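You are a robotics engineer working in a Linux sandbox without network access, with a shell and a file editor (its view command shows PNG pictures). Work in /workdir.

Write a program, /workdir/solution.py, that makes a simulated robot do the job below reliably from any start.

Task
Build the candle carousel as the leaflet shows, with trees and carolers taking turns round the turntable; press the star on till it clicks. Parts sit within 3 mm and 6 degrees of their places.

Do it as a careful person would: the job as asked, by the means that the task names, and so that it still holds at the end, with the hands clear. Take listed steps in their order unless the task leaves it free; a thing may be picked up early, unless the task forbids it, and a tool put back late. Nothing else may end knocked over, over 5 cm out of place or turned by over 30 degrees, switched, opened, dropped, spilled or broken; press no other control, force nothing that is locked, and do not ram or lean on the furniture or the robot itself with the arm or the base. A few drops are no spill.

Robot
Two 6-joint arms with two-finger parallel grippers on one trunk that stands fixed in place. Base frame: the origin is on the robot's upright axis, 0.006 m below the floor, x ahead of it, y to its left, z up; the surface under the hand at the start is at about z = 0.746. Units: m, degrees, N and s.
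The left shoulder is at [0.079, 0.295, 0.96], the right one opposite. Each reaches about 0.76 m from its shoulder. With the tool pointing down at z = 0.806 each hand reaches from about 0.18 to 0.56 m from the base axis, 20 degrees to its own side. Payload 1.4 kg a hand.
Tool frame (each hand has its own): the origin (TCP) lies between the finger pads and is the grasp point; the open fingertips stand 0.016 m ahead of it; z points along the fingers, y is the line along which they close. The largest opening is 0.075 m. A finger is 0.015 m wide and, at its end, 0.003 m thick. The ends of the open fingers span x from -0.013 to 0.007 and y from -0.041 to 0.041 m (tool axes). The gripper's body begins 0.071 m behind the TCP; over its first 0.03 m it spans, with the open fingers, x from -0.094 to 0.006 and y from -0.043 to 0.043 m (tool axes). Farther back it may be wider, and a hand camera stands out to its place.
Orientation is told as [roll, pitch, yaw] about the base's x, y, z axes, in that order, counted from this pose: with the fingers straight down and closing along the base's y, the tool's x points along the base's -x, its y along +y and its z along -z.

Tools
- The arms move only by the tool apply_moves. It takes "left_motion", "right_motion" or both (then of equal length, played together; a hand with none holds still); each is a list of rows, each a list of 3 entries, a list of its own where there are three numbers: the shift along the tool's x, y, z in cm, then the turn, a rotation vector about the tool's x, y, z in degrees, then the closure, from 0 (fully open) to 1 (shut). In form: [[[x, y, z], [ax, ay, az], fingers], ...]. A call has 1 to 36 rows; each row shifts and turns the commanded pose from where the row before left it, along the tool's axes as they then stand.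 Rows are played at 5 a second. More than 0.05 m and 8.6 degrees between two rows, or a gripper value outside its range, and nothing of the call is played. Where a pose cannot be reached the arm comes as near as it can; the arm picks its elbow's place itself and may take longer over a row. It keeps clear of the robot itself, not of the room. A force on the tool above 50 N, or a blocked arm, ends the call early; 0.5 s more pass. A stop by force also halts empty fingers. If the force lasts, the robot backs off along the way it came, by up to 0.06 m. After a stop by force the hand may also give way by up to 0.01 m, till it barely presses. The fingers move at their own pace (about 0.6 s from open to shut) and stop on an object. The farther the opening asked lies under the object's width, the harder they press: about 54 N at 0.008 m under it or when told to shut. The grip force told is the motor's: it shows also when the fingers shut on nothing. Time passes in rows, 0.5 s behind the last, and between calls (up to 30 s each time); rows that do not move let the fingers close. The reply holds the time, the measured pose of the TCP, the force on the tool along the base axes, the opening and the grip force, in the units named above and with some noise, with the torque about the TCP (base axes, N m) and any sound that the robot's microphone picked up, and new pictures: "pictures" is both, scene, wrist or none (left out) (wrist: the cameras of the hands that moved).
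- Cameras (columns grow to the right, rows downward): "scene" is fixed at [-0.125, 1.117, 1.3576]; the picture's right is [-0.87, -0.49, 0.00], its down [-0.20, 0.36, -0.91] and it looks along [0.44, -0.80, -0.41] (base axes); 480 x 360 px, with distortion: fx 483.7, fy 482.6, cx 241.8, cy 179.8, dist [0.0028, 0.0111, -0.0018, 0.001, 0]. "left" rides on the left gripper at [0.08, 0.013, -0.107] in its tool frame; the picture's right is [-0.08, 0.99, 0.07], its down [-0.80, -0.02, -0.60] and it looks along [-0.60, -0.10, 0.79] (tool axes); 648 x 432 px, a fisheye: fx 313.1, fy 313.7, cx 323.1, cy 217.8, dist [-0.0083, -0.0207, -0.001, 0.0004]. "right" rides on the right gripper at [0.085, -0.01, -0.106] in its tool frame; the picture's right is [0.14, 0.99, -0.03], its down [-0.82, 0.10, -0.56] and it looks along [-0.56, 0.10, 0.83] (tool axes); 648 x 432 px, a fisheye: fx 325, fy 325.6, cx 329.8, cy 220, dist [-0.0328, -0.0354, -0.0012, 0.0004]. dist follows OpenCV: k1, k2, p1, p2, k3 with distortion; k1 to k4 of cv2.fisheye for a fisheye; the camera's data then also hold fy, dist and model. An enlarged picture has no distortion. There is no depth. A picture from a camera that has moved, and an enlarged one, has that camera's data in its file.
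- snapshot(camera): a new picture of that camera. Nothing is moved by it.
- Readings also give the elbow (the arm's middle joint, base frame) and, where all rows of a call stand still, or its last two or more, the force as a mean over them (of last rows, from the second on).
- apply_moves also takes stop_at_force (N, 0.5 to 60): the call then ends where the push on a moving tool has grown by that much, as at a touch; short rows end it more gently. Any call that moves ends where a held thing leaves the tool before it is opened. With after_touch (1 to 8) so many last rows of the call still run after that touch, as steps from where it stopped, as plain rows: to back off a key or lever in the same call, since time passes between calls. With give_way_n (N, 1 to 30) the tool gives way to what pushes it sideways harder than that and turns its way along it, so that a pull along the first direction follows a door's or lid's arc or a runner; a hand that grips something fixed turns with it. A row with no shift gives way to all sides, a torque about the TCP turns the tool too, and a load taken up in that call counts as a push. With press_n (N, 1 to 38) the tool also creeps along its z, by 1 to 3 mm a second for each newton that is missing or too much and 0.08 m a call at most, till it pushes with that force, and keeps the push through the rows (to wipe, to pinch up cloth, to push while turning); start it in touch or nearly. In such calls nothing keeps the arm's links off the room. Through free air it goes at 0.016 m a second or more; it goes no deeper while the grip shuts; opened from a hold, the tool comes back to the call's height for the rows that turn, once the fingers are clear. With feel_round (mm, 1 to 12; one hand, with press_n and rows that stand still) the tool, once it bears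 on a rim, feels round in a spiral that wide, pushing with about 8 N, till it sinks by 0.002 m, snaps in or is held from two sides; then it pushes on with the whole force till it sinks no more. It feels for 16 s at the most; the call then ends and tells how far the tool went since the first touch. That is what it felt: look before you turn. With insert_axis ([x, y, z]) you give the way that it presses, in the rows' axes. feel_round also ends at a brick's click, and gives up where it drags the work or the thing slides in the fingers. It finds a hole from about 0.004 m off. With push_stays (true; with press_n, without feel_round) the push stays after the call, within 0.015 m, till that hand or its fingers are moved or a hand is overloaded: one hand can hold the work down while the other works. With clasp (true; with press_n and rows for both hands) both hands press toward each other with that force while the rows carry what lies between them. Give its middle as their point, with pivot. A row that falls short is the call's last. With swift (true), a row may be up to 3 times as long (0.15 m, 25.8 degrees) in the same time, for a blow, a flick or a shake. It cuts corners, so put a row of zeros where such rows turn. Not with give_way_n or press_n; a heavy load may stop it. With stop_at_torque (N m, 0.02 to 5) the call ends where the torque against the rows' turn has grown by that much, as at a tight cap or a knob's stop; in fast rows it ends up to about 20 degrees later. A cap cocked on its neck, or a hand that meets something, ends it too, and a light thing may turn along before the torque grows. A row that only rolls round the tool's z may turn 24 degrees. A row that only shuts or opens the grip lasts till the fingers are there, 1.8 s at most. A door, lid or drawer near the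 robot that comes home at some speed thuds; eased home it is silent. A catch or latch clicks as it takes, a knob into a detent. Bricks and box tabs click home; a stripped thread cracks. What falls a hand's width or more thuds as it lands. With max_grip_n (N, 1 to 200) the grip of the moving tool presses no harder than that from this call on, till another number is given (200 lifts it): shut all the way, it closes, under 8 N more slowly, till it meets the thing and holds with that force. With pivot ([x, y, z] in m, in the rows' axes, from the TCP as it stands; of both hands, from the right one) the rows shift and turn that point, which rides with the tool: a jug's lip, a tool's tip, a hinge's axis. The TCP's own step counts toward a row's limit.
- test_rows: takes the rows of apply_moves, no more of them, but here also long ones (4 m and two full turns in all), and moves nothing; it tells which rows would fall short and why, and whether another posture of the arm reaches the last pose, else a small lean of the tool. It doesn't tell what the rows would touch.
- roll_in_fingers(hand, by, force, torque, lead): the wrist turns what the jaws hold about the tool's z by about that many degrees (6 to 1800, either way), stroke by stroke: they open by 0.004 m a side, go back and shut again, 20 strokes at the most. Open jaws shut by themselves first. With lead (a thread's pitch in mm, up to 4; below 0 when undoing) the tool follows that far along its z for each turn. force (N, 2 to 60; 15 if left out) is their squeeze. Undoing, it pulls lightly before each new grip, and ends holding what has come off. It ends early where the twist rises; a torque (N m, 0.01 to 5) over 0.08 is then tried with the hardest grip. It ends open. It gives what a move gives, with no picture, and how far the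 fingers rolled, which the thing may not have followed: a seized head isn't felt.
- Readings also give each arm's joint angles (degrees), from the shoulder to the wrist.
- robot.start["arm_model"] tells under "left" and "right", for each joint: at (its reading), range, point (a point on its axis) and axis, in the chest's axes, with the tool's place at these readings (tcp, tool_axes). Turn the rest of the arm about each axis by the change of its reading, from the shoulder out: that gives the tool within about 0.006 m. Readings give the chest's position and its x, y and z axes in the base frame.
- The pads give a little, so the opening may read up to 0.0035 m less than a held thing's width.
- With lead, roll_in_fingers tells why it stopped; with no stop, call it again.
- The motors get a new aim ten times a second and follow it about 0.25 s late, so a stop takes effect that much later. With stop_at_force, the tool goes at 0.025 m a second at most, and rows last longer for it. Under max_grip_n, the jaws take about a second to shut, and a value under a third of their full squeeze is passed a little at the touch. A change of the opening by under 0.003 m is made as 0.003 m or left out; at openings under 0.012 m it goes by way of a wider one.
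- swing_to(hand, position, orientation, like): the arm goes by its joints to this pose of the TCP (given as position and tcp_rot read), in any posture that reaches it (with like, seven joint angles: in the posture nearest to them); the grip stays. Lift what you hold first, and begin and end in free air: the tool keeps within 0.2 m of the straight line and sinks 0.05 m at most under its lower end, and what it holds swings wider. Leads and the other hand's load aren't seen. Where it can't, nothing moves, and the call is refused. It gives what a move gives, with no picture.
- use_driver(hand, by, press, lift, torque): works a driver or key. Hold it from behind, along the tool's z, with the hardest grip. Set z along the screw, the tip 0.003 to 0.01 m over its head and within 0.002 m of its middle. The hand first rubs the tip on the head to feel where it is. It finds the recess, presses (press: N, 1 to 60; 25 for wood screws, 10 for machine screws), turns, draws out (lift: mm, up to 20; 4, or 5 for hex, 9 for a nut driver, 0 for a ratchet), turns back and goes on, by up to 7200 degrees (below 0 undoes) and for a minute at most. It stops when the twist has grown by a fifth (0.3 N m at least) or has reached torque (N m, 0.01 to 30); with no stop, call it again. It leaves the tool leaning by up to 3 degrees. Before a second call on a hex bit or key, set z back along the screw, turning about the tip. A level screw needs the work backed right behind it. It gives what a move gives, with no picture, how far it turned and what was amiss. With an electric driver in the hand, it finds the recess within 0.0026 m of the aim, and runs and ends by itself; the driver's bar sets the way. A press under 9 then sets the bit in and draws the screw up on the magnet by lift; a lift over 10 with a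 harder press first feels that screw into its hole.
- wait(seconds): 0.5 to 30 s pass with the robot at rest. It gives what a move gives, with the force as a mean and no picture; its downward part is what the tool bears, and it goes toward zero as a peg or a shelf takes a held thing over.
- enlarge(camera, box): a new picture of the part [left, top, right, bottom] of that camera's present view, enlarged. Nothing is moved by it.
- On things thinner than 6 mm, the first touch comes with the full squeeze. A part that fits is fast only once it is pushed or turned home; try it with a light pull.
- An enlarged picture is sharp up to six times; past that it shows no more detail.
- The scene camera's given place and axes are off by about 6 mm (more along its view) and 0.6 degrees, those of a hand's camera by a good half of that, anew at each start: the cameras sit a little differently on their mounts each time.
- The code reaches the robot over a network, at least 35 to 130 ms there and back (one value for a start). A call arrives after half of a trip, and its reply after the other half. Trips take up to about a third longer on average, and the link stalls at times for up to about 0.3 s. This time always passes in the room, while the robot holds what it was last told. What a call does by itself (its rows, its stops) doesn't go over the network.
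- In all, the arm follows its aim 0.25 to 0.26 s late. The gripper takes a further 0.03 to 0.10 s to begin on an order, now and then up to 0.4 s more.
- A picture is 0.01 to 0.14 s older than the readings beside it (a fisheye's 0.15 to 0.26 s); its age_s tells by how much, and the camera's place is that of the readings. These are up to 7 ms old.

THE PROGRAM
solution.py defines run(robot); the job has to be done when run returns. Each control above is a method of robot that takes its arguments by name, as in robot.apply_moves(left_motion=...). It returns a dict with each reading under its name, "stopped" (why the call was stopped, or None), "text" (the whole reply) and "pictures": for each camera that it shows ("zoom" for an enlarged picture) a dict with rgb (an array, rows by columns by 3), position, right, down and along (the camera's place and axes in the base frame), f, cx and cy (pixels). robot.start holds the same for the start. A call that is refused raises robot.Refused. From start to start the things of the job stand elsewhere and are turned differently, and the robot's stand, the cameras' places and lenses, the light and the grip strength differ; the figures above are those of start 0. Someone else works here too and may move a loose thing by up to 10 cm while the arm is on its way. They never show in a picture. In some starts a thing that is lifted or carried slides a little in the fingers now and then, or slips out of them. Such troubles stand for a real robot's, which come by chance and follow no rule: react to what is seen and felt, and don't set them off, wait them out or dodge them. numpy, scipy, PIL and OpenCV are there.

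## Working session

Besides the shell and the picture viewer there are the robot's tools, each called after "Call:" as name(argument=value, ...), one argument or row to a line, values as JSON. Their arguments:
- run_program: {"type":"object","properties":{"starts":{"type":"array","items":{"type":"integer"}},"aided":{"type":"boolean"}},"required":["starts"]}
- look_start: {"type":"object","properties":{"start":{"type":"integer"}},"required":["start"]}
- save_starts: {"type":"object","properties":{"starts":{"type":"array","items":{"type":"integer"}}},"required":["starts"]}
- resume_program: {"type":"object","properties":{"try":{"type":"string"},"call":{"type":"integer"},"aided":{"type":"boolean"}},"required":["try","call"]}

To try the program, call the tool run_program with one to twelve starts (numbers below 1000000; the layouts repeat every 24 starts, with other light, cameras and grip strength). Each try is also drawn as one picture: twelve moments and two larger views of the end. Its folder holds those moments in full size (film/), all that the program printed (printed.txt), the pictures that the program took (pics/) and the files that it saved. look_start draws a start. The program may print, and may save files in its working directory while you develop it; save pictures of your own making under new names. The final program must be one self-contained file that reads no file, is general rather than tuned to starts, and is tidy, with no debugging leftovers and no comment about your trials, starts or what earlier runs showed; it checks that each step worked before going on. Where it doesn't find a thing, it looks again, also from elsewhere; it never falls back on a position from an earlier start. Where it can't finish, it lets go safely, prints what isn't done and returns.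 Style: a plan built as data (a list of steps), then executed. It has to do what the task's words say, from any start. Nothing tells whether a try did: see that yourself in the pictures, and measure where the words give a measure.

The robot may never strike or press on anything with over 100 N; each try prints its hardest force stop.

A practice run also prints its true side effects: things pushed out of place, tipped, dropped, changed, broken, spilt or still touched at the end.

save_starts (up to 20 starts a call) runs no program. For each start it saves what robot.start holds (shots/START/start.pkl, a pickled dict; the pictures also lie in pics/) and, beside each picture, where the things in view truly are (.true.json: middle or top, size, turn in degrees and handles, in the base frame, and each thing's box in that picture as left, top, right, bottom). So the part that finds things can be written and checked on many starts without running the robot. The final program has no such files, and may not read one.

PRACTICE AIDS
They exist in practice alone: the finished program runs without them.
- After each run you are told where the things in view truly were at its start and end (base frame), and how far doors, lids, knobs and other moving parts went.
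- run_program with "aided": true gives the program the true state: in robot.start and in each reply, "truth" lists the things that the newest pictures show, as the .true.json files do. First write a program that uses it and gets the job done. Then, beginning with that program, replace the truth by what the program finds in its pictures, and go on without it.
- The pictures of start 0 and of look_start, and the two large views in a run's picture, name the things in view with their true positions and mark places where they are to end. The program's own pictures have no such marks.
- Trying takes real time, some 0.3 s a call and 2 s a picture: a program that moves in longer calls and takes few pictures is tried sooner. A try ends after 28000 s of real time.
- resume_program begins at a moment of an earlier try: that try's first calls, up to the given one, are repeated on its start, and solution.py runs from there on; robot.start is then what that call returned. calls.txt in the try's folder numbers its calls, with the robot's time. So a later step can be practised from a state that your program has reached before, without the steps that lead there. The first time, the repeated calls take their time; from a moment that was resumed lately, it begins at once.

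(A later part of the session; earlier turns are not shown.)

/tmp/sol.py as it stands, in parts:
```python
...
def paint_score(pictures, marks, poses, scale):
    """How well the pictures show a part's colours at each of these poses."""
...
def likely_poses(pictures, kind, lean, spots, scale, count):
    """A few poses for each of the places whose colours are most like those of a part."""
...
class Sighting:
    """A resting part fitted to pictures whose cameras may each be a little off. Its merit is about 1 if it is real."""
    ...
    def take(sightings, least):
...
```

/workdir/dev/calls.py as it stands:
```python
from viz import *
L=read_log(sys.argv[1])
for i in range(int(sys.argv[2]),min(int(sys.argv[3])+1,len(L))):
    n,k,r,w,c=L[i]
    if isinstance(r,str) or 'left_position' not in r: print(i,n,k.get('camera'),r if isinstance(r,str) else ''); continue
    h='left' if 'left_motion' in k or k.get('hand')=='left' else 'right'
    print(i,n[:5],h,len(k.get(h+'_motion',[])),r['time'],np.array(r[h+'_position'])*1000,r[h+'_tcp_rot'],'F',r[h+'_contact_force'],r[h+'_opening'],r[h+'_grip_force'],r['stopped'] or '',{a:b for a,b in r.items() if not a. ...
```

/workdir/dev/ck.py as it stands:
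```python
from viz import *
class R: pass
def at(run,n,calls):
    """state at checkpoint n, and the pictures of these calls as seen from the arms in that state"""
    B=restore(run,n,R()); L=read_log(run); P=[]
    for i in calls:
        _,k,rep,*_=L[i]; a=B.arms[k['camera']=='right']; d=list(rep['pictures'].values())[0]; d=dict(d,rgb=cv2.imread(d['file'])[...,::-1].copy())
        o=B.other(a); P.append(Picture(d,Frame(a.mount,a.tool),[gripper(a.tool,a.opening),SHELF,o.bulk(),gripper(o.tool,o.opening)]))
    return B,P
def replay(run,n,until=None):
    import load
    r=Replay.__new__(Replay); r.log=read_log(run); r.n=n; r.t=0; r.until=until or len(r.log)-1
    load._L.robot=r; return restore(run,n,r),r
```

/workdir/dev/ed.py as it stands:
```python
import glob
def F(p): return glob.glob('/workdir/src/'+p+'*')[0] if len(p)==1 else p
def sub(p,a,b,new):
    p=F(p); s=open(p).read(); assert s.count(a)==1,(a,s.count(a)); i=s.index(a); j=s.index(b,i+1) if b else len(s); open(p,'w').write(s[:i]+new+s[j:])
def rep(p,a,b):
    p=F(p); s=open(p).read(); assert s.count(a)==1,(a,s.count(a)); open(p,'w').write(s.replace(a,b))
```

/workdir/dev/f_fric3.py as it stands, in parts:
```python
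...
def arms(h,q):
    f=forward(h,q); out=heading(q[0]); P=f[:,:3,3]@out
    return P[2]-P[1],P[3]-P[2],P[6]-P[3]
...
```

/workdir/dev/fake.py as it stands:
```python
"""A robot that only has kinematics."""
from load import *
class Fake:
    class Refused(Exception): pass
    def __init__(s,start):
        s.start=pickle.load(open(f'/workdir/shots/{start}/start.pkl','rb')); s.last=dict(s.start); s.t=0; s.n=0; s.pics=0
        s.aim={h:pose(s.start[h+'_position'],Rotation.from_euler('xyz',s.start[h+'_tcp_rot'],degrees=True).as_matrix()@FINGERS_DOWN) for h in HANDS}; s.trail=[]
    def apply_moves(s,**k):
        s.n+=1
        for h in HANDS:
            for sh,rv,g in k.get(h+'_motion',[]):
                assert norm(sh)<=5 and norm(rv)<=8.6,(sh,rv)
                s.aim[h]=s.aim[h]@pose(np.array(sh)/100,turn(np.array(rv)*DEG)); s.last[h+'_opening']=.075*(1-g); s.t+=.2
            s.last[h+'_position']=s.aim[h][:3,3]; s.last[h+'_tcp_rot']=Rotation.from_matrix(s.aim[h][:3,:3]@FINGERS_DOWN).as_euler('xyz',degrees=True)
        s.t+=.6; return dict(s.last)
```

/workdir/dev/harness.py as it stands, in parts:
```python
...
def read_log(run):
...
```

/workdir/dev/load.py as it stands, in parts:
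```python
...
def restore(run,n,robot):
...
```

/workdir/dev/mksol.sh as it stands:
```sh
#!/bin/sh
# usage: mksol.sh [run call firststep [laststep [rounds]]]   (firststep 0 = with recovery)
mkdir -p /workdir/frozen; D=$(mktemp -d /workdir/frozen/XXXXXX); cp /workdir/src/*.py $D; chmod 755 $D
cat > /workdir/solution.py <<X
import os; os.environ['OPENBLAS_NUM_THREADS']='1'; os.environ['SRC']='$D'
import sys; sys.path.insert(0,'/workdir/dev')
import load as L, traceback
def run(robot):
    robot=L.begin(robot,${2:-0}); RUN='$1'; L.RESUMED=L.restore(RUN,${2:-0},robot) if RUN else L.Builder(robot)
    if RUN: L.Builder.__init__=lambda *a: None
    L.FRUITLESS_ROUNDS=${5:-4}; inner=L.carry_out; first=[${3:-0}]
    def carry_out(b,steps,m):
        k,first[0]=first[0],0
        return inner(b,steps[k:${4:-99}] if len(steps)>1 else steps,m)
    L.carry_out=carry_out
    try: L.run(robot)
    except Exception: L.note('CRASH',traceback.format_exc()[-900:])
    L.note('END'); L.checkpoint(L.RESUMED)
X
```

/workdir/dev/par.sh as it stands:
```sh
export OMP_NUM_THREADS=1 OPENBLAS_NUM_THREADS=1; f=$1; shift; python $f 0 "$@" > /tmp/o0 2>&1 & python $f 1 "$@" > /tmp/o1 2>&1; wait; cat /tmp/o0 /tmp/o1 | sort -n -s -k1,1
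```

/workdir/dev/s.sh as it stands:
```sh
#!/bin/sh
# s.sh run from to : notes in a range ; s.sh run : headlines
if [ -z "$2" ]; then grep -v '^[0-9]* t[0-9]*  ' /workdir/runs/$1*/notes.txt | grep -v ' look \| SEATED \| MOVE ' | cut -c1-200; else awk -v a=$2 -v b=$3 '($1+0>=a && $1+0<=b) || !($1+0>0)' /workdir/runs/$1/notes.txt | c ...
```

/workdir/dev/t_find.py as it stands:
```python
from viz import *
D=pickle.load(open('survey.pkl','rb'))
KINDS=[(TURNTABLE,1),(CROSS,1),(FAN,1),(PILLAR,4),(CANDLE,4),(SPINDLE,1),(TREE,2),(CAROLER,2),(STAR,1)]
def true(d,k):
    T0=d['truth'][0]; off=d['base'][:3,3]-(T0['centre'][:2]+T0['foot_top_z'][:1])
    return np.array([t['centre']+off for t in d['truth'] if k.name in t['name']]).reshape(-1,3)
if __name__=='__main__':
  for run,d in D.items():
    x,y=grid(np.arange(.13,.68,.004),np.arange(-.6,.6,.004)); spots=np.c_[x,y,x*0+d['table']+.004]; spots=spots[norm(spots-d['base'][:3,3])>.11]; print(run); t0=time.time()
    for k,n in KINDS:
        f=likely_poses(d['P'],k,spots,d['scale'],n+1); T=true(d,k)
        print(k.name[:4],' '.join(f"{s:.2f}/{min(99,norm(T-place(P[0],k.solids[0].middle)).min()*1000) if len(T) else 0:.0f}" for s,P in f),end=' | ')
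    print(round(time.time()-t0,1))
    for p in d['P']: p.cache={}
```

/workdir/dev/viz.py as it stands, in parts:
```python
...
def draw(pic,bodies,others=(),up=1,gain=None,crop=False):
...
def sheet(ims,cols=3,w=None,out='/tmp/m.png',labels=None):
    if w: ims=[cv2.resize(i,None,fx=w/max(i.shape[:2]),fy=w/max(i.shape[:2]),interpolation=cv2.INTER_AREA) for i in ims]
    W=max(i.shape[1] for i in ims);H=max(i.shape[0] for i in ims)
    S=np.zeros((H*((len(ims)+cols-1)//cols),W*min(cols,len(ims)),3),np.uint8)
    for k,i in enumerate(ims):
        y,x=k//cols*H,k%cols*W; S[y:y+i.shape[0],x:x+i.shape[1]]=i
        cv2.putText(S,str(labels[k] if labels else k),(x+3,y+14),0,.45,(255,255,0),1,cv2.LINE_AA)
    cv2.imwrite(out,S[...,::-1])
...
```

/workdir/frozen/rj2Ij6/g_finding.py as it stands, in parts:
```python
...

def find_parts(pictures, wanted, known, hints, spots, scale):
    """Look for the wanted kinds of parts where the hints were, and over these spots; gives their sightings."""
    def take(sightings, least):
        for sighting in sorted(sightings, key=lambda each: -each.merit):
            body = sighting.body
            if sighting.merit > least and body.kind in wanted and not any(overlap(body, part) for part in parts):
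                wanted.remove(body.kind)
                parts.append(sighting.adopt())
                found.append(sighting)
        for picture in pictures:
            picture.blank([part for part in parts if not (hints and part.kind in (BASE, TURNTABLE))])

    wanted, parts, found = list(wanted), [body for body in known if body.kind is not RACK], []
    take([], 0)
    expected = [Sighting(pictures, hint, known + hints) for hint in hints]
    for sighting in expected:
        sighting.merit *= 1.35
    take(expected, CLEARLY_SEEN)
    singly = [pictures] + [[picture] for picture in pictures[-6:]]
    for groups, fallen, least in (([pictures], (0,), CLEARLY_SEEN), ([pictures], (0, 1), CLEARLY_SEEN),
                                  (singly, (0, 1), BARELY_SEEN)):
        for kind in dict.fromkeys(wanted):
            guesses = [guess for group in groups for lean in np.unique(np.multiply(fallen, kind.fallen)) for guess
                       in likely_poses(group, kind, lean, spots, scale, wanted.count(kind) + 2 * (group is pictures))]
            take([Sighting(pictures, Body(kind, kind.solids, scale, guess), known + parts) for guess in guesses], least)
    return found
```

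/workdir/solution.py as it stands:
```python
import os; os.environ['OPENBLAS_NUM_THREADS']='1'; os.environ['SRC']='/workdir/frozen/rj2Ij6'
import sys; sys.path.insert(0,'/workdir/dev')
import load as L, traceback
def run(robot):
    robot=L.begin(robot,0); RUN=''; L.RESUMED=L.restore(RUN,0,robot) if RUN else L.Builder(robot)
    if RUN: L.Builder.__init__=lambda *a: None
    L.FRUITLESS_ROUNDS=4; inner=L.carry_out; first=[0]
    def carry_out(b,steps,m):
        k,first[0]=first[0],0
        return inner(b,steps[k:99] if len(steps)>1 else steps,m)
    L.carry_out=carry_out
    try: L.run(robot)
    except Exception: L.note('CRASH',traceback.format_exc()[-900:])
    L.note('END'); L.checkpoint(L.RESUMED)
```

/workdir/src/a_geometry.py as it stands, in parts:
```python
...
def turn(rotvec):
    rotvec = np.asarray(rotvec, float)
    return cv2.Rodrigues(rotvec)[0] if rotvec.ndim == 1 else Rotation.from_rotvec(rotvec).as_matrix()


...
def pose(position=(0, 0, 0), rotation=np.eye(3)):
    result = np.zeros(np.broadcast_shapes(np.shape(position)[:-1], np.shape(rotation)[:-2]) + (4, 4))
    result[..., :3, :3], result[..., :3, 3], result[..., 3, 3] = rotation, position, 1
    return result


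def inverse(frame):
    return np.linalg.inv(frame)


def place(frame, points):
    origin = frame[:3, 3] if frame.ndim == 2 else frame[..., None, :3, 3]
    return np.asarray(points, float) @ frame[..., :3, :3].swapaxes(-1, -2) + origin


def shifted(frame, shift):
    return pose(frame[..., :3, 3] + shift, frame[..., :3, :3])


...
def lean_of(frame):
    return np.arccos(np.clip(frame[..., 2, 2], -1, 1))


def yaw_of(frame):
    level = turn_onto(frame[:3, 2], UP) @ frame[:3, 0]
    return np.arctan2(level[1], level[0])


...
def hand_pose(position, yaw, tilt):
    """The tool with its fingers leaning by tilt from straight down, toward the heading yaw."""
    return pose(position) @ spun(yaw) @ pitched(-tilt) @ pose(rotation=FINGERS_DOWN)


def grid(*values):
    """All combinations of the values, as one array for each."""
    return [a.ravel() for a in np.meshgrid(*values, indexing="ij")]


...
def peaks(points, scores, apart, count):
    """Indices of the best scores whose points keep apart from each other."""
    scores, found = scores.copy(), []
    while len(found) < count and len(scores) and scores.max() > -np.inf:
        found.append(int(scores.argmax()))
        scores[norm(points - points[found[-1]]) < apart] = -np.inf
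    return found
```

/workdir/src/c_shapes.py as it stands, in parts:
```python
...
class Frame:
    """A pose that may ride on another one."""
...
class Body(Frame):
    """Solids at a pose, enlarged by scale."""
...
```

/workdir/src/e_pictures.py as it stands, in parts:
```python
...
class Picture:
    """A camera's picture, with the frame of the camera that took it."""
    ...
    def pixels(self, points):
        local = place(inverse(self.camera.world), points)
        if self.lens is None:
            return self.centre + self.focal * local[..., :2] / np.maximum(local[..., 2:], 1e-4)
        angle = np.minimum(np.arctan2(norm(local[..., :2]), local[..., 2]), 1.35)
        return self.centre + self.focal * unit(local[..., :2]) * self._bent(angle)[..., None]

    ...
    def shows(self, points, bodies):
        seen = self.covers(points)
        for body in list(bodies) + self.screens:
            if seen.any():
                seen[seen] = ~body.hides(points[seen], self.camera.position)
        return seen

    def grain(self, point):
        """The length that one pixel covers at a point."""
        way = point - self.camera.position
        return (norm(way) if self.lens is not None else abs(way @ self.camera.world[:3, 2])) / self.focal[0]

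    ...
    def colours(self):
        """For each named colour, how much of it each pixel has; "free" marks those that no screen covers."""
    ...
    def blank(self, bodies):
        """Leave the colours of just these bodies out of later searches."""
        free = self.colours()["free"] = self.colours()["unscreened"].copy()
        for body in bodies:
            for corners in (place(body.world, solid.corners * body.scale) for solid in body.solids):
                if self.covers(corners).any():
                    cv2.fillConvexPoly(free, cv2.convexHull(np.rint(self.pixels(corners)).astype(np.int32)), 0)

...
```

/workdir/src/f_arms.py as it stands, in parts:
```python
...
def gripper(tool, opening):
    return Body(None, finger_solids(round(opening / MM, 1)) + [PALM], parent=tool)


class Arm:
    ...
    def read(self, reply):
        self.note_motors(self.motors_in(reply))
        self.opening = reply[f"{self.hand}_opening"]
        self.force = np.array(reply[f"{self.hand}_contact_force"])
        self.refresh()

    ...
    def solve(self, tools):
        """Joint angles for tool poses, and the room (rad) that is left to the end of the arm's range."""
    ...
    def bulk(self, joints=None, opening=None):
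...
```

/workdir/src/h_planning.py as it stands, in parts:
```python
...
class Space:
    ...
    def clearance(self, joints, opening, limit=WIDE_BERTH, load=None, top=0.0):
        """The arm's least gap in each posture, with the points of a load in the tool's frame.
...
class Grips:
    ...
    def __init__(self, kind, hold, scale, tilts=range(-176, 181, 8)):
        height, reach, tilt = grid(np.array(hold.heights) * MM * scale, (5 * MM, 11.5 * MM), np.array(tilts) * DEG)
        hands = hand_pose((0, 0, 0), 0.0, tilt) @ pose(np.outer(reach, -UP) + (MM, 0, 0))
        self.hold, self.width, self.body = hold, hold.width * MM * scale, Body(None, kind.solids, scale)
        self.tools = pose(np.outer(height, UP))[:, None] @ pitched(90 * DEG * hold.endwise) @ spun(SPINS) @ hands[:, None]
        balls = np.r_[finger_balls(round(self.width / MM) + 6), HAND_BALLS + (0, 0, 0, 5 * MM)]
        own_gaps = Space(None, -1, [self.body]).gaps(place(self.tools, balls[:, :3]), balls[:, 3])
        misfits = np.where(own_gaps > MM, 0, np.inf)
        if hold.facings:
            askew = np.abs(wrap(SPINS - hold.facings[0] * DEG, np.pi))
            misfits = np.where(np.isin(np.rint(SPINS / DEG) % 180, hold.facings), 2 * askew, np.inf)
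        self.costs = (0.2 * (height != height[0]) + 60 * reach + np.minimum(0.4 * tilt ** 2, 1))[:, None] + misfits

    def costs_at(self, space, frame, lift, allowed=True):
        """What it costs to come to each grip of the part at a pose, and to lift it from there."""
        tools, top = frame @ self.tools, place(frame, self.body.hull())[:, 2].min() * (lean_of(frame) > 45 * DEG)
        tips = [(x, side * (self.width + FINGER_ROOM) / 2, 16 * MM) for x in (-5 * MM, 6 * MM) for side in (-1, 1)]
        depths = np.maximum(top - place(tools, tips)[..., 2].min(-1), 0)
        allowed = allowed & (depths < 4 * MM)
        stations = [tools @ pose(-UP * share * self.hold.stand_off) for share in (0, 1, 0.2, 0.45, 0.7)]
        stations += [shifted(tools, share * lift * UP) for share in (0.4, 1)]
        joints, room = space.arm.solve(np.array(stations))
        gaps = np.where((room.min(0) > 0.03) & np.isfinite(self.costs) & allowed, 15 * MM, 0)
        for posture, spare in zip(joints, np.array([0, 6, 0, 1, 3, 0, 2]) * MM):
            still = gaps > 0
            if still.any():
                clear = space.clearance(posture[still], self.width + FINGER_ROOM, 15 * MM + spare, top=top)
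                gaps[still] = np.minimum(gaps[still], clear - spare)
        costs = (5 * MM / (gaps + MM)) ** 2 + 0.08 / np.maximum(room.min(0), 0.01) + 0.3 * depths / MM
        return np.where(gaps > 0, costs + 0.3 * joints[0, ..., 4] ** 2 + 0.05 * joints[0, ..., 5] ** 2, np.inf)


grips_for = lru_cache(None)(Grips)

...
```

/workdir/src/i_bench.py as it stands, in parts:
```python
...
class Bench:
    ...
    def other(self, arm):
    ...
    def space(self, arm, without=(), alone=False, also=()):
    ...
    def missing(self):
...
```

```bash
cd /workdir/dev; cat > e6.py <<'X'
from ed import *
sub('h','        height, reach, tilt = grid(','        self.hold, self.width','''        sways = np.array([0, -8, 8, -16, 16] if hold.endwise else [0]) * DEG
        height, reach, tilt, sway = grid(np.array(hold.heights) * MM * scale, (5 * MM, 11.5 * MM), np.radians(tilts), sways)
        hands = hand_pose((0, 0, 0), 0.0, tilt) @ pose(rotation=turn(np.outer(sway, (1, 0, 0))))
        hands = hands @ pose(np.outer(reach, -UP) + (MM, 0, 0))
''')
rep('h','''        self.costs = (0.2 * (height != height[0]) + 60 * reach + np.minimum(0.4 * tilt ** 2, 1))[:, None] + misfits
''','''        styles = 0.2 * (height != height[0]) + 60 * reach + np.minimum(0.4 * tilt ** 2, 1) + 3 * np.abs(sway)
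        self.costs = styles[:, None] + misfits
''')
sub('h','        allowed = allowed & (depths < 4 * MM)','grips_for = ','''        allowed = allowed & (depths < 4 * MM) & np.isfinite(self.costs) & (tools[..., 2, 2] < 0.3)
        tools, costs = tools[allowed], np.full(allowed.shape, np.inf)
        stations = [tools @ pose(-UP * share * self.hold.stand_off) for share in (0, 1, 0.2, 0.45, 0.7)]
        stations += [shifted(tools, share * lift * UP) for share in (0.4, 1)]
        joints, room = space.arm.solve(np.array(stations))
        gaps = np.where(room.min(0) > 0.03, 15 * MM, 0)
        for posture, spare in zip(joints, np.array([0, 6, 0, 1, 3, 0, 2]) * MM):
            still = gaps > 0
            if still.any():
                clear = space.clearance(posture[still], self.width + FINGER_ROOM, 15 * MM + spare, top=top)
                gaps[still] = np.minimum(gaps[still], clear - spare)
        strain = 0.08 / np.maximum(room.min(0), 0.01) + 0.3 * joints[0, :, 4] ** 2 + 0.05 * joints[0, :, 5] ** 2
        costs[allowed] = np.where(gaps > 0, (5 * MM / (gaps + MM)) ** 2 + strain + 0.3 * depths[allowed] / MM, np.inf)
        return costs


''')
X
python e6.py; time sh par.sh t_plan.py 3 6 20 23 18 12
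```

```text
3 ? ? staL176/inf_>6.3E 7 s
6 carL0/2.9 staL176/inf_>8.5E 8 s
12 canL24/2.6 staL88/12.3_>7.1E 8 s
18 carL176/inf_>4.7 staL176/inf_>6.5E 18 s
20 carL56/2.7_ treL176/inf_>5.5 staL176/inf_>8.8E 16 s
23 treR48/3.4 staL176/inf_>12.3E 10 s
real	0m36.367s
user	1m6.362s
sys	0m1.696s
```

```bash
cd /workdir/dev; cat > e7.py <<'X'
from ed import *
sub('g','    singly = [pictures] + ','    return found','''    singly = [pictures] + [[picture] for picture in pictures[-6:]]
    for groups, attitudes, least in (([pictures], (standing,), CLEARLY_SEEN), ([pictures], (standing, lying), CLEARLY_SEEN),
                                     ([pictures], (propped,), CLEARLY_SEEN), (singly, (standing, lying), BARELY_SEEN)):
        for kind in dict.fromkeys(wanted):
            guesses, ways = [], {way for attitude in attitudes for way in attitude(kind)}
            for group, (lean, rise) in itertools.product(groups, sorted(ways)):
                count = 1 if propped in attitudes else wanted.count(kind) + 2 * (group is pictures)
                guesses += likely_poses(group, kind, lean, spots + rise * UP, scale, count)
            if propped in attitudes and guesses:
                guesses = np.array(guesses)[np.argsort(-paint_score(pictures, kind.marks, np.array(guesses), scale))[:8]]
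            doubtful += [Sighting(pictures, Body(kind, kind.solids, scale, guess), known + parts) for guess in guesses]
            take([sighting for sighting in doubtful if sighting.body.kind is kind], least)
''')
rep('g','''    wanted, parts, found = list(wanted), [body for body in known if body.kind is not RACK], []
''','''    wanted, parts, found, doubtful = list(wanted), [body for body in known if body.kind is not RACK], [], []
''')
rep('g','def find_parts(','''def standing(kind):
    """Like lying and propped, this gives leans of a part, each with a height over the level top."""
    return [(0.0, 0.0)]


def lying(kind):
    return [(kind.fallen, 0.0)]


def propped(kind):
    return itertools.product(np.abs(kind.fallen + np.radians([-11, 0, 11])), np.array([0, 12, 25]) * MM)


def find_parts(''')
X
python e7.py; sh s.sh 020_start18 | tail -30; python calls.py 020_start18 177 216 | cut -c1-100 | grep -v apply; ls ../runs/020_start18/ck*
```

```text
214 t422 stock 14 () 1
216 t431 TROUBLE find the parts : the pillar was not found
225 t443 INSPECT ((turntable 0.73 False) (tree 0.60 False) (caroler 0.66 False) (caroler 0.66 False))
241 t468 stock 8 () 1
243 t479 stock 9 () 1
245 t492 stock 10 () 1
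247 t500 stock 11 () 1
249 t508 stock 12 () 1
251 t519 stock 13 () 1
253 t527 stock 14 () 1
255 t535 TROUBLE find the parts : the pillar was not found
264 t548 INSPECT ((turntable 0.73 False) (tree 0.57 False) (caroler 0.65 False) (caroler 0.68 False))
280 t573 stock 8 () 1
282 t582 stock 9 () 1
284 t590 stock 10 () 1
286 t598 stock 11 () 1
288 t607 stock 12 () 1
290 t622 stock 13 () 1
292 t631 stock 14 () 1
294 t639 TROUBLE find the parts : the pillar was not found
303 t656 INSPECT ((turntable 0.73 False) (tree 0.56 False) (caroler 0.66 False) (caroler 0.69 False))
319 t684 stock 8 () 1
321 t693 stock 9 () 1
323 t702 stock 10 () 1
325 t710 stock 11 () 1
327 t718 stock 12 () 1
329 t730 stock 13 () 1
331 t739 stock 14 () 1
333 t749 TROUBLE find the parts : the pillar was not found
335 t753 END
177 snapshot left 
181 snapshot left 
182 enlarge left 
185 enlarge left 
186 enlarge right 
188 snapshot left 
190 snapshot left 
192 snapshot left 
194 snapshot left 
196 snapshot right 
198 snapshot right 
200 snapshot right 
202 snapshot right 
204 snapshot right 
206 snapshot right 
208 snapshot right 
210 snapshot left 
212 snapshot right 
214 snapshot right 
216 snapshot right 
../runs/020_start18/ck_126.pkl
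../runs/020_start18/ck_149.pkl
../runs/020_start18/ck_175.pkl
../runs/020_start18/ck_177.pkl
../runs/020_start18/ck_216.pkl
../runs/020_start18/ck_255.pkl
../runs/020_start18/ck_294.pkl
../runs/020_start18/ck_333.pkl
../runs/020_start18/ck_335.pkl
../runs/020_start18/ck_52.pkl
../runs/020_start18/ck_70.pkl
../runs/020_start18/ck_97.pkl
```

```bash
cd /workdir/dev; cat >> ck.py <<'X'
def pictures_of(B,run,a,b):
    """pictures of calls a..b, with the arms as read then"""
    L=read_log(run); P=[]
    for i in range(max(1,a-3),b+1):
        n,k,rep,*_=L[i]
        if n=='apply_moves':
            for arm in B.arms: arm.read(rep)
        elif i>=a:
            arm=B.arms[k['camera']=='right']; d=list(rep['pictures'].values())[0]; d=dict(d,rgb=cv2.imread(d['file'])[...,::-1].copy())
            o=B.other(arm); P.append(Picture(d,Frame(arm.mount,arm.tool),[gripper(arm.tool,arm.opening),SHELF,o.bulk(),gripper(o.tool,o.opening)])); P[-1].call=i
    return P
X
cat > t5.py <<'X'
from ck import *
B=restore('020_start18',216,R()); P=pictures_of(B,'020_start18',188,202)
spots=B.spots(3*MM)+4*MM*UP; print([k.name for k in B.missing()])
t=time.time(); f=find_parts(P,B.missing(),B.things,[],spots,B.scale); print(time.time()-t,[(s.body.kind.name,s.merit,s.body.middle,lean_of(s.body.world)/DEG) for s in f])
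m=np.array([.652,.297,B.table+.01]); ims=[]
for p in P:
    c=p.pixels(m).astype(int); print(p.call,c,p.shows(m[None],B.things),p.grain(m)/MM)
    ims.append(draw(p,[s.body for s in f]))
print(B.zone[:3,3],yaw_of(B.zone)/DEG,place(inverse(B.zone),m))
sheet(ims[:4],2)
X
python t5.py
```

```text
['pillar']
5.206707239151001 []
188 [448  88] [ True] 1.1988942503252626
190 [356 169] [ True] 1.7010634148342727
192 [308 162] [ True] 1.5984950958245476
194 [327 171] [ True] 1.5609645643678742
196 [312 272] [ True] 2.2244319099829046
198 [660  34] [False] 1.5078795360695514
200 [ 431 -166] [False] 1.9332075910870041
202 [289 309] [False] 3.0827138736765627
[ 0.54 -0.08  0.74] -11.74729468247128 [0.03 0.39 0.01]
```

View /tmp/m.png

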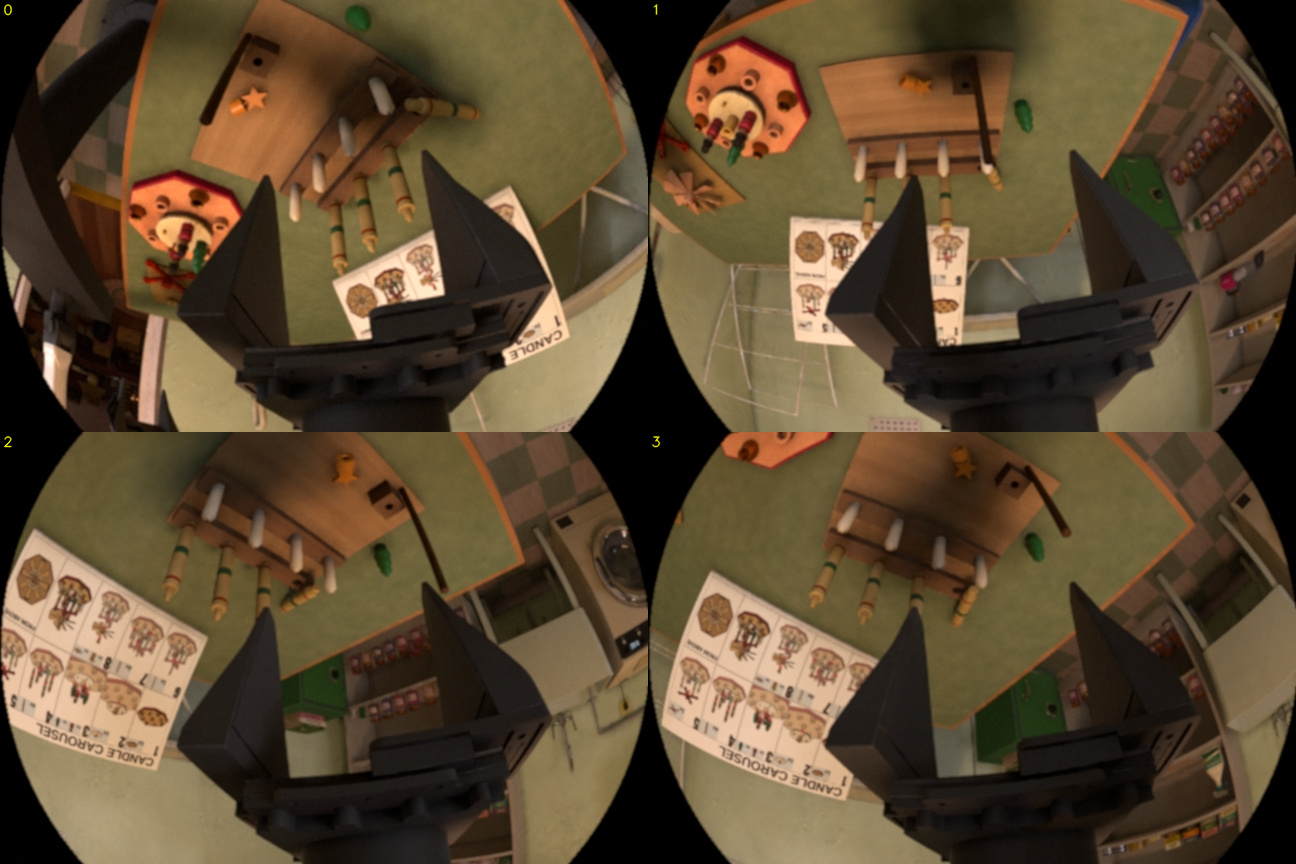

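```bash
cd /workdir/dev; cat > t5.py <<'X'
from ck import *
B=restore('020_start18',216,R()); P=pictures_of(B,'020_start18',188,202)
spots=B.spots(3*MM)+4*MM*UP
m=np.array([.652,.297,B.table+.01]); ims=[]
for p in P: p.blank([t for t in B.things if t.kind is not RACK])
for lean,rise in propped(PILLAR):
  for G in (P,P[:1]):
    g=np.array(likely_poses(G,PILLAR,lean,spots+rise*UP,B.scale,2))
    if not len(g): print(round(lean/DEG),rise,len(G),'none'); continue
    b=Body(PILLAR,PILLAR.solids,B.scale,g[0]); a=(b.middle-m)/MM; s=Sighting(P,b,B.things)
    print(round(lean/DEG),rise,len(G),paint_score(G,PILLAR.marks,g,B.scale)[:2],a,round(s.merit,2),(b.middle-m)/MM,round(lean_of(b.world)/DEG),len(s.mounts))
X
python t5.py
```

```text
79 0.0 8 [0.21 0.17] [-142.93   37.85   11.86] 0.0 [-138.21   32.64   10.48] 78 4
79 0.0 1 [0.36 0.33] [-262.89 -479.61   11.86] 0.03 [-266.28 -464.1     7.53] 89 3
79 0.012 8 [0.15 0.12] [-260.13 -437.32   23.86] 0.07 [-259.31 -441.51   23.49] 83 4
79 0.012 1 [0.37 0.36] [-260.73 -440.23   23.86] 0.04 [-253.56 -441.82   24.83] 75 4
79 0.025 8 [0.22 0.17] [-258.23 -413.11   36.86] 0.02 [-258.41 -407.98   42.25] 77 4
79 0.025 1 [0.38 0.32] [-147.05   47.9    36.86] 0.02 [-139.08   41.1    36.29] 78 4
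90 0.0 8 [0.21 0.17] [-143.54   34.91    2.46] 0.01 [-146.89   31.16    3.61] 87 4
90 0.0 1 [0.42 0.34] [-264.73 -503.71    2.46] 0.0 [-267.18 -494.51    4.11] 95 3
90 0.012 8 [0.16 0.08] [-138.91   27.84   14.46] 0.02 [-136.21   32.98   13.34] 91 4
90 0.012 1 [0.42 0.3 ] [-141.12   46.59   14.46] 0.05 [-139.47   43.41   16.5 ] 93 4
90 0.025 8 [0.2  0.18] [-121.86   36.51   27.46] 0.04 [-137.66   34.26   26.03] 91 4
90 0.025 1 [0.38 0.33] [-259.59 -434.3    27.46] 0.0 [-258.87 -425.01   27.39] 87 3
101 0.0 8 [0.24 0.13] [-142.32   40.77   11.41] 0.0 [-137.75   45.39   10.1 ] 103 4
101 0.0 1 [0.38 0.35] [-261.56 -473.72   11.41] 0.03 [-264.76 -465.51    9.12] 106 4
101 0.012 8 [0.23 0.15] [-259.58 -434.29   23.41] 0.0 [-258.98 -443.69   22.66] 101 3
101 0.012 1 [0.36 0.33] [-258.52 -459.03   23.41] 0.0 [-257.43 -449.65   25.18] 98 4
101 0.025 8 [0.29 0.22] [-138.28   30.75   36.41] 0.06 [-132.58   36.     31.05] 97 4
101 0.025 1 [0.34 0.3 ] [-257.02 -407.24   36.41] 0.04 [-256.84 -405.17   36.94] 109 4
```

```bash
cd /workdir/dev; cat > t5.py <<'X'
from ck import *
B=restore('020_start18',216,R()); P=pictures_of(B,'020_start18',188,202)
m=np.array([.652,.297,B.table+.01]); ims=[]
for p in P: p.blank([t for t in B.things if t.kind is not RACK])
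for p in P[:3]:
    c=p.pixels(m).astype(int); sl=np.s_[c[1]-70:c[1]+70,c[0]-110:c[0]+70]
    ims+=[p.rgb[sl]]+[np.repeat((p.colours()[k][sl]*255).astype(np.uint8)[...,None],3,2) for k in ('green','wood','free')]
sheet(ims,4,320)
X
python t5.py
```

```text
(no output)
```

View /tmp/m.png

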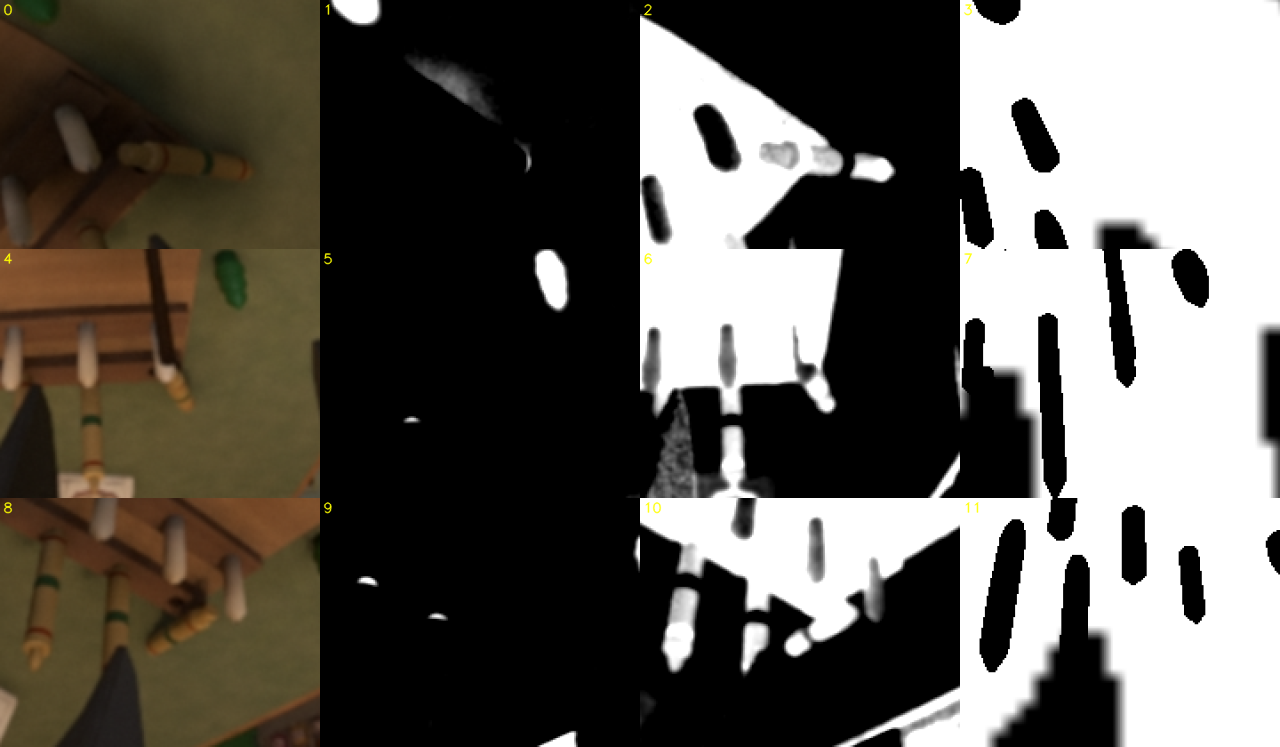

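```bash
cd /workdir; sh dev/mksol.sh
```

```text
(no output)
```

Call:
run_program(
  starts=[2,27,28,30,42,44],
)

```text
start 2: the program ran to its end; ended at 165 s after 74 calls; force stops 0; side effects: wc disc is still touched; picture: runs/021_start2/film.png
truly, at the start (base frame, m): carousel base middle [0.48, 0.016, 0.762], turned -73.0 degrees; carousel turntable middle [0.403, -0.316, 0.774], turned 157.0 degrees; green fir tree middle [0.364, 0.381, 0.773], turned -19.0 degrees; red caroler middle [0.358, 0.212, 0.776], turned 89.0 degrees; green fir tree middle [0.231, 0.156, 0.773], turned -95.0 degrees; red caroler middle [0.325, 0.297, 0.776], turned 120.0 degrees; carousel pillar middle [0.428, 0.345, 0.812], turned -127.0 degrees; carousel candle middle [0.396, 0.327, 0.785], turned 148.0 degrees; carousel pillar middle [0.443, 0.266, 0.812], turned 19.0 degrees; carousel candle middle [0.406, 0.274, 0.785], turned -164.0 degrees; carousel pillar middle [0.47, 0.232, 0.812], turned 46.0 degrees; carousel candle middle [0.416, 0.221, 0.785], turned 100.0 degrees; carousel pillar middle [0.48, 0.179, 0.812], turned -79.0 degrees; carousel candle middle [0.426, 0.169, 0.785], turned -79.0 degrees; carousel cross middle [0.41, -0.192, 0.764], turned 84.0 degrees; carousel spindle middle [0.285, 0.297, 0.825], turned 173.0 degrees
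truly, at the end (base frame, m): carousel base middle [0.37, 0.005, 0.762], turned -73.0 degrees; carousel turntable middle [0.368, 0.005, 0.814], turned -163.0 degrees; green fir tree middle [0.364, 0.381, 0.773], turned -19.0 degrees; red caroler middle [0.358, 0.212, 0.776], turned 89.0 degrees; green fir tree middle [0.231, 0.156, 0.773], turned -95.0 degrees; red caroler middle [0.325, 0.297, 0.776], turned 120.0 degrees; carousel pillar middle [0.428, 0.345, 0.812], turned -127.0 degrees; carousel candle middle [0.396, 0.327, 0.785], turned 148.0 degrees; carousel candle middle [0.406, 0.274, 0.785], turned -164.0 degrees; carousel pillar middle [0.47, 0.232, 0.812], turned 46.0 degrees; carousel candle middle [0.416, 0.221, 0.785], turned 100.0 degrees; carousel pillar middle [0.48, 0.179, 0.812], turned -79.0 degrees; carousel candle middle [0.426, 0.169, 0.785], turned -79.0 degrees; carousel cross middle [0.41, -0.192, 0.764], turned 84.0 degrees; carousel spindle middle [0.285, 0.297, 0.825], turned 173.0 degrees; carousel fan middle [0.549, -0.254, 0.78], turned -88.0 degrees

start 27: the program ran to its end; ended at 139 s after 72 calls; force stops 0; side effects: wc disc is still touched; picture: runs/021_start27/film.png
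truly, at the start (base frame, m): carousel base middle [0.416, -0.018, 0.76], turned -86.0 degrees; carousel turntable middle [0.386, -0.453, 0.765], turned 104.0 degrees; green fir tree middle [0.292, 0.344, 0.772], turned 115.0 degrees; red caroler middle [0.275, 0.195, 0.775], turned 100.0 degrees; green fir tree middle [0.201, 0.197, 0.772], turned -152.0 degrees; red caroler middle [0.292, 0.248, 0.775], turned 130.0 degrees; carousel pillar middle [0.402, 0.292, 0.812], turned 18.0 degrees; carousel candle middle [0.369, 0.299, 0.784], turned -173.0 degrees; carousel pillar middle [0.409, 0.243, 0.812], turned 54.0 degrees; carousel candle middle [0.372, 0.243, 0.784], turned -98.0 degrees; carousel pillar middle [0.432, 0.19, 0.812], turned -5.0 degrees; carousel candle middle [0.374, 0.187, 0.784], turned -177.0 degrees; carousel pillar middle [0.435, 0.135, 0.812], turned -87.0 degrees; carousel candle middle [0.377, 0.131, 0.784], turned -87.0 degrees; carousel cross middle [0.224, -0.246, 0.762], turned -169.0 degrees; carousel spindle middle [0.259, 0.284, 0.826], turned 160.0 degrees
truly, at the end (base frame, m): carousel base middle [0.385, -0.032, 0.76], turned -85.0 degrees; carousel turntable middle [0.381, -0.036, 0.815], turned -171.0 degrees; green fir tree middle [0.292, 0.344, 0.772], turned 115.0 degrees; red caroler middle [0.275, 0.195, 0.775], turned 100.0 degrees; green fir tree middle [0.201, 0.197, 0.772], turned -152.0 degrees; red caroler middle [0.292, 0.248, 0.775], turned 130.0 degrees; carousel pillar middle [0.402, 0.292, 0.812], turned 18.0 degrees; carousel candle middle [0.369, 0.299, 0.784], turned -173.0 degrees; carousel pillar middle [0.409, 0.243, 0.812], turned 54.0 degrees; carousel candle middle [0.372, 0.243, 0.784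], turned -98.0 degrees; carousel pillar middle [0.432, 0.19, 0.812], turned -5.0 degrees; carousel candle middle [0.374, 0.187, 0.784], turned -177.0 degrees; carousel pillar middle [0.435, 0.135, 0.812], turned -87.0 degrees; carousel candle middle [0.377, 0.131, 0.784], turned -87.0 degrees; carousel cross middle [0.224, -0.246, 0.762], turned -169.0 degrees; carousel spindle middle [0.259, 0.284, 0.826], turned 160.0 degrees
truly, parts that move: brown mailer left inner wall turns from 90 (shut) to 0 (open) degrees: 0 at the start, 0 to 0 on the way, 0 at the end

start 28: the program ran to its end; ended at 130 s after 72 calls; force stops 0; side effects: wc disc is still touched; picture: runs/021_start28/film.png
truly, at the start (base frame, m): carousel base middle [0.577, -0.105, 0.746], turned -100.0 degrees; carousel turntable middle [0.315, -0.491, 0.751], turned 148.0 degrees; green fir tree middle [0.519, 0.27, 0.757], turned 45.0 degrees; red caroler middle [0.424, 0.181, 0.76], turned 35.0 degrees; green fir tree middle [0.345, 0.046, 0.741], turned -112.0 degrees; red caroler middle [0.44, 0.289, 0.755], turned 53.0 degrees; carousel pillar middle [0.613, 0.213, 0.797], turned 14.0 degrees; carousel candle middle [0.536, 0.204, 0.769], turned -127.0 degrees; carousel pillar middle [0.584, 0.175, 0.797], turned 53.0 degrees; carousel candle middle [0.552, 0.165, 0.769], turned 41.0 degrees; carousel pillar middle [0.602, 0.105, 0.797], turned -34.0 degrees; carousel candle middle [0.546, 0.111, 0.769], turned 78.0 degrees; carousel pillar middle [0.597, 0.052, 0.797], turned -96.0 degrees; carousel candle middle [0.541, 0.057, 0.769], turned -96.0 degrees; carousel cross middle [0.448, -0.3, 0.748], turned -109.0 degrees; carousel spindle middle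 [0.447, 0.203, 0.81], turned 123.0 degrees
truly, at the end (base frame, m): carousel base middle [0.409, -0.078, 0.746], turned -100.0 degrees; carousel turntable middle [0.402, -0.079, 0.799], turned -100.0 degrees; green fir tree middle [0.519, 0.27, 0.757], turned 45.0 degrees; red caroler middle [0.424, 0.181, 0.76], turned 35.0 degrees; green fir tree middle [0.345, 0.046, 0.741], turned -112.0 degrees; red caroler middle [0.44, 0.289, 0.755], turned 53.0 degrees; carousel pillar middle [0.613, 0.213, 0.797], turned 14.0 degrees; carousel candle middle [0.536, 0.204, 0.769], turned -127.0 degrees; carousel pillar middle [0.584, 0.175, 0.797], turned 53.0 degrees; carousel candle middle [0.552, 0.165, 0.769], turned 41.0 degrees; carousel pillar middle [0.602, 0.105, 0.797], turned -34.0 degrees; carousel candle middle [0.546, 0.111, 0.769], turned 78.0 degrees; carousel pillar middle [0.597, 0.052, 0.797], turned -96.0 degrees; carousel candle middle [0.541, 0.057, 0.769], turned -96.0 degrees; carousel cross middle [0.448, -0.3, 0.748], turned -109.0 degrees; carousel spindle middle [0.447, 0.203, 0.81], turned 123.0 degrees

start 30: the program ran to its end; ended at 796 s after 162 calls; force stops 0; side effects: none; picture: runs/021_start30/film.png
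truly, at the start (base frame, m): carousel base middle [0.482, 0.082, 0.754], turned -88.0 degrees; carousel turntable middle [0.344, -0.311, 0.765], turned 114.0 degrees; green fir tree middle [0.368, 0.434, 0.766], turned -89.0 degrees; red caroler middle [0.349, 0.325, 0.769], turned -170.0 degrees; green fir tree middle [0.274, 0.344, 0.766], turned -174.0 degrees; red caroler middle [0.369, 0.356, 0.769], turned -144.0 degrees; carousel pillar middle [0.512, 0.404, 0.807], turned 165.0 degrees; carousel candle middle [0.453, 0.4, 0.778], turned -6.0 degrees; carousel pillar middle [0.515, 0.347, 0.807], turned 166.0 degrees; carousel candle middle [0.456, 0.344, 0.778], turned 167.0 degrees; carousel pillar middle [0.518, 0.291, 0.807], turned -64.0 degrees; carousel candle middle [0.46, 0.287, 0.778], turned -31.0 degrees; carousel pillar middle [0.522, 0.234, 0.807], turned -87.0 degrees; carousel candle middle [0.463, 0.231, 0.778], turned -87.0 degrees; carousel cross middle [0.353, -0.163, 0.756], turned 102.0 degrees; carousel spindle middle [0.325, 0.382, 0.821], turned 12.0 degrees
truly, at the end (base frame, m): carousel base middle [0.482, 0.082, 0.754], turned -88.0 degrees; carousel turntable middle [0.344, -0.311, 0.765], turned 114.0 degrees; green fir tree middle [0.368, 0.434, 0.766], turned -89.0 degrees; red caroler middle [0.349, 0.325, 0.769], turned -170.0 degrees; green fir tree middle [0.274, 0.344, 0.766], turned -174.0 degrees; red caroler middle [0.369, 0.356, 0.769], turned -144.0 degrees; carousel pillar middle [0.512, 0.404, 0.807], turned 165.0 degrees; carousel candle middle [0.453, 0.4, 0.778], turned -6.0 degrees; carousel pillar middle [0.515, 0.347, 0.807], turned 166.0 degrees; carousel candle middle [0.456, 0.344, 0.778], turned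 167.0 degrees; carousel pillar middle [0.518, 0.291, 0.807], turned -64.0 degrees; carousel candle middle [0.46, 0.287, 0.778], turned -31.0 degrees; carousel pillar middle [0.522, 0.234, 0.807], turned -87.0 degrees; carousel candle middle [0.463, 0.231, 0.778], turned -87.0 degrees; carousel cross middle [0.353, -0.163, 0.756], turned 102.0 degrees; carousel spindle middle [0.325, 0.382, 0.821], turned 12.0 degrees
Could not find the parts: the star was not found.
Could not find the parts: the star was not found.
Could not find the parts: the star was not found.
Could not find the parts: the star was not found.
Not done: find the parts; set out the base; set the turntable in the bearing; put carolers and trees on the pegs in turns; stand the pillars in the sockets; lay the cross on the pillars; lower the spindle through the cross; stand the candles in the cups; put the fan on the spindle; put the star on the fan; press the star on till it clicks; look the carousel over; take the hands clear.

start 42: the program ran to its end; ended at 162 s after 77 calls; force stops 0; side effects: wc disc is still touched; picture: runs/021_start42/film.png
truly, at the start (base frame, m): carousel base middle [0.543, -0.058, 0.764], turned -100.0 degrees; carousel turntable middle [0.311, -0.44, 0.775], turned -25.0 degrees; green fir tree middle [0.514, 0.347, 0.776], turned 22.0 degrees; red caroler middle [0.381, 0.329, 0.758], turned 75.0 degrees; green fir tree middle [0.368, 0.178, 0.776], turned -48.0 degrees; red caroler middle [0.57, 0.338, 0.773], turned -168.0 degrees; carousel pillar middle [0.596, 0.287, 0.819], turned 15.0 degrees; carousel candle middle [0.562, 0.288, 0.789], turned -164.0 degrees; carousel pillar middle [0.612, 0.219, 0.819], turned -39.0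 degrees; carousel candle middle [0.552, 0.229, 0.789], turned -67.0 degrees; carousel pillar middle [0.602, 0.16, 0.819], turned -102.0 degrees; carousel candle middle [0.541, 0.171, 0.789], turned -78.0 degrees; carousel pillar middle [0.592, 0.102, 0.819], turned -100.0 degrees; carousel candle middle [0.531, 0.112, 0.789], turned -100.0 degrees; carousel cross middle [0.336, -0.266, 0.766], turned -12.0 degrees; carousel spindle middle [0.422, 0.292, 0.834], turned 104.0 degrees
truly, at the end (base frame, m): carousel base middle [0.383, -0.027, 0.764], turned -101.0 degrees; carousel turntable middle [0.381, -0.031, 0.816], turned 79.0 degrees; green fir tree middle [0.514, 0.347, 0.776], turned 22.0 degrees; red caroler middle [0.381, 0.329, 0.758], turned 75.0 degrees; green fir tree middle [0.368, 0.178, 0.776], turned -48.0 degrees; red caroler middle [0.57, 0.338, 0.773], turned -168.0 degrees; carousel pillar middle [0.596, 0.287, 0.819], turned 15.0 degrees; carousel candle middle [0.562, 0.288, 0.789], turned -164.0 degrees; carousel pillar middle [0.612, 0.219, 0.819], turned -39.0 degrees; carousel candle middle [0.552, 0.229, 0.789], turned -67.0 degrees; carousel pillar middle [0.602, 0.16, 0.819], turned -102.0 degrees; carousel candle middle [0.541, 0.171, 0.789], turned -78.0 degrees; carousel pillar middle [0.592, 0.102, 0.819], turned -100.0 degrees; carousel candle middle [0.531, 0.112, 0.789], turned -100.0 degrees; carousel cross middle [0.336, -0.266, 0.766], turned -12.0 degrees; carousel spindle middle [0.422, 0.292, 0.834], turned 104.0 degrees

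start 44: the program ran to its end; ended at 115 s after 54 calls; force stops 0; side effects: wc disc is still touched; picture: runs/021_start44/film.png
truly, at the start (base frame, m): carousel base middle [0.402, 0.081, 0.759], turned -89.0 degrees; carousel turntable middle [0.275, -0.292, 0.772], turned -81.0 degrees; green fir tree middle [0.334, 0.529, 0.754], turned -10.0 degrees; red caroler middle [0.247, 0.502, 0.753], turned -165.0 degrees; green fir tree middle [0.164, 0.478, 0.771], turned 151.0 degrees; red caroler middle [0.285, 0.326, 0.775], turned 169.0 degrees; carousel pillar middle [0.418, 0.427, 0.816], turned -152.0 degrees; carousel candle middle [0.355, 0.426, 0.785], turned 132.0 degrees; carousel pillar middle [0.419, 0.366, 0.816], turned -137.0 degrees; carousel candle middle [0.356, 0.365, 0.785], turned 121.0 degrees; carousel pillar middle [0.42, 0.306, 0.816], turned 15.0 degrees; carousel candle middle [0.357, 0.305, 0.785], turned 160.0 degrees; carousel pillar middle [0.421, 0.245, 0.816], turned -89.0 degrees; carousel candle middle [0.358, 0.244, 0.785], turned -89.0 degrees; carousel cross middle [0.227, -0.162, 0.762], turned 101.0 degrees; carousel spindle middle [0.234, 0.393, 0.831], turned -63.0 degrees
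truly, at the end (base frame, m): carousel base middle [0.402, 0.081, 0.759], turned -89.0 degrees; carousel turntable middle [0.401, 0.081, 0.818], turned -88.0 degrees; green fir tree middle [0.334, 0.529, 0.754], turned -10.0 degrees; red caroler middle [0.247, 0.502, 0.753], turned -165.0 degrees; green fir tree middle [0.164, 0.478, 0.771], turned 151.0 degrees; red caroler middle [0.285, 0.326, 0.775], turned 169.0 degrees; carousel pillar middle [0.418, 0.427, 0.816], turned -152.0 degrees; carousel candle middle [0.355, 0.426, 0.785], turned 132.0 degrees; carousel pillar middle [0.419, 0.366, 0.816], turned -137.0 degrees; carousel candle middle [0.356, 0.365, 0.785], turned 121.0 degrees; carousel pillar middle [0.42, 0.306, 0.816], turned 15.0 degrees; carousel candle middle [0.357, 0.305, 0.785], turned 160.0 degrees; carousel pillar middle [0.421, 0.245, 0.816], turned -89.0 degrees; carousel candle middle [0.358, 0.244, 0.785], turned -89.0 degrees; carousel cross middle [0.227, -0.162, 0.762], turned 101.0 degrees; carousel spindle middle [0.234, 0.393, 0.831], turned -63.0 degrees
```

```bash
cd /workdir/dev; sh s.sh 021_start44 | tail -8; sh s.sh 021_start30 | head -12; grep -n "kind\.facings\|kind\.stand_off\|\.stand_off" ../src/*.py; python -m pyflakes --version; python calls.py 021_start30 20 62 | grep -v apply | tr '\n' ' '
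```

```text
    self.sight_load(arm)
    ~~~~~~~~~~~~~~~^^^^^
  File "/workdir/frozen/bWiIDC/j_handling.py", line 197, in sight_load
    wobble = (3 if part.kind.facings else 0.7) * DEG
                   ^^^^^^^^^^^^^^^^^
AttributeError: 'Kind' object has no attribute 'facings'

54 t115 END
41 t60 stock 6 ((star 0.74)) 1
43 t87 stock 7 () 1
45 t101 stock 8 () 1
47 t117 stock 9 () 1
49 t134 stock 10 () 1
51 t151 stock 11 () 1
53 t169 stock 12 () 1
55 t192 TROUBLE find the parts : the star was not found
76 t229 stock 8 () 1
78 t249 stock 9 () 1
80 t268 stock 10 () 1
82 t290 stock 11 () 1
../src/h_planning.py:151:        stations = [tools @ pose(-UP * share * self.hold.stand_off) for share in (0, 1, 0.2, 0.45, 0.7)]
../src/j_handling.py:88:        arm, part, back = move.arm, move.part, pose(-move.hold.stand_off * UP)
../src/j_handling.py:105:        for depth, tolerance in ((0.65 * move.hold.stand_off, 1.5 * MM), (14 * MM, 1.5 * MM), (0, MM)):
../src/j_handling.py:135:    def let_go(self, arm, width, stand_off=Hold.stand_off):
../src/j_handling.py:165:        postures = worker.solve(np.r_[tools, tools[-1:] @ pose(-Hold.stand_off * UP)])[0]
../src/j_handling.py:197:        wobble = (3 if part.kind.facings else 0.7) * DEG
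../src/j_handling.py:492:        self.let_go(arm, move.width + FINGER_ROOM, PINCH.stand_off)
20 snapshot left  21 enlarge left  23 enlarge left  25 enlarge left  27 enlarge left  29 enlarge left  31 snapshot left  33 snapshot left  35 snapshot left  37 snapshot left  39 snapshot right  41 snapshot right  43 snapshot left  45 snapshot right  47 snapshot right  49 snapshot right  51 snapshot right  53 snapshot left  55 snapshot right  59 snapshot left  60 enlarge left  62 snapshot left  
python3.13: No module named pyflakes
```

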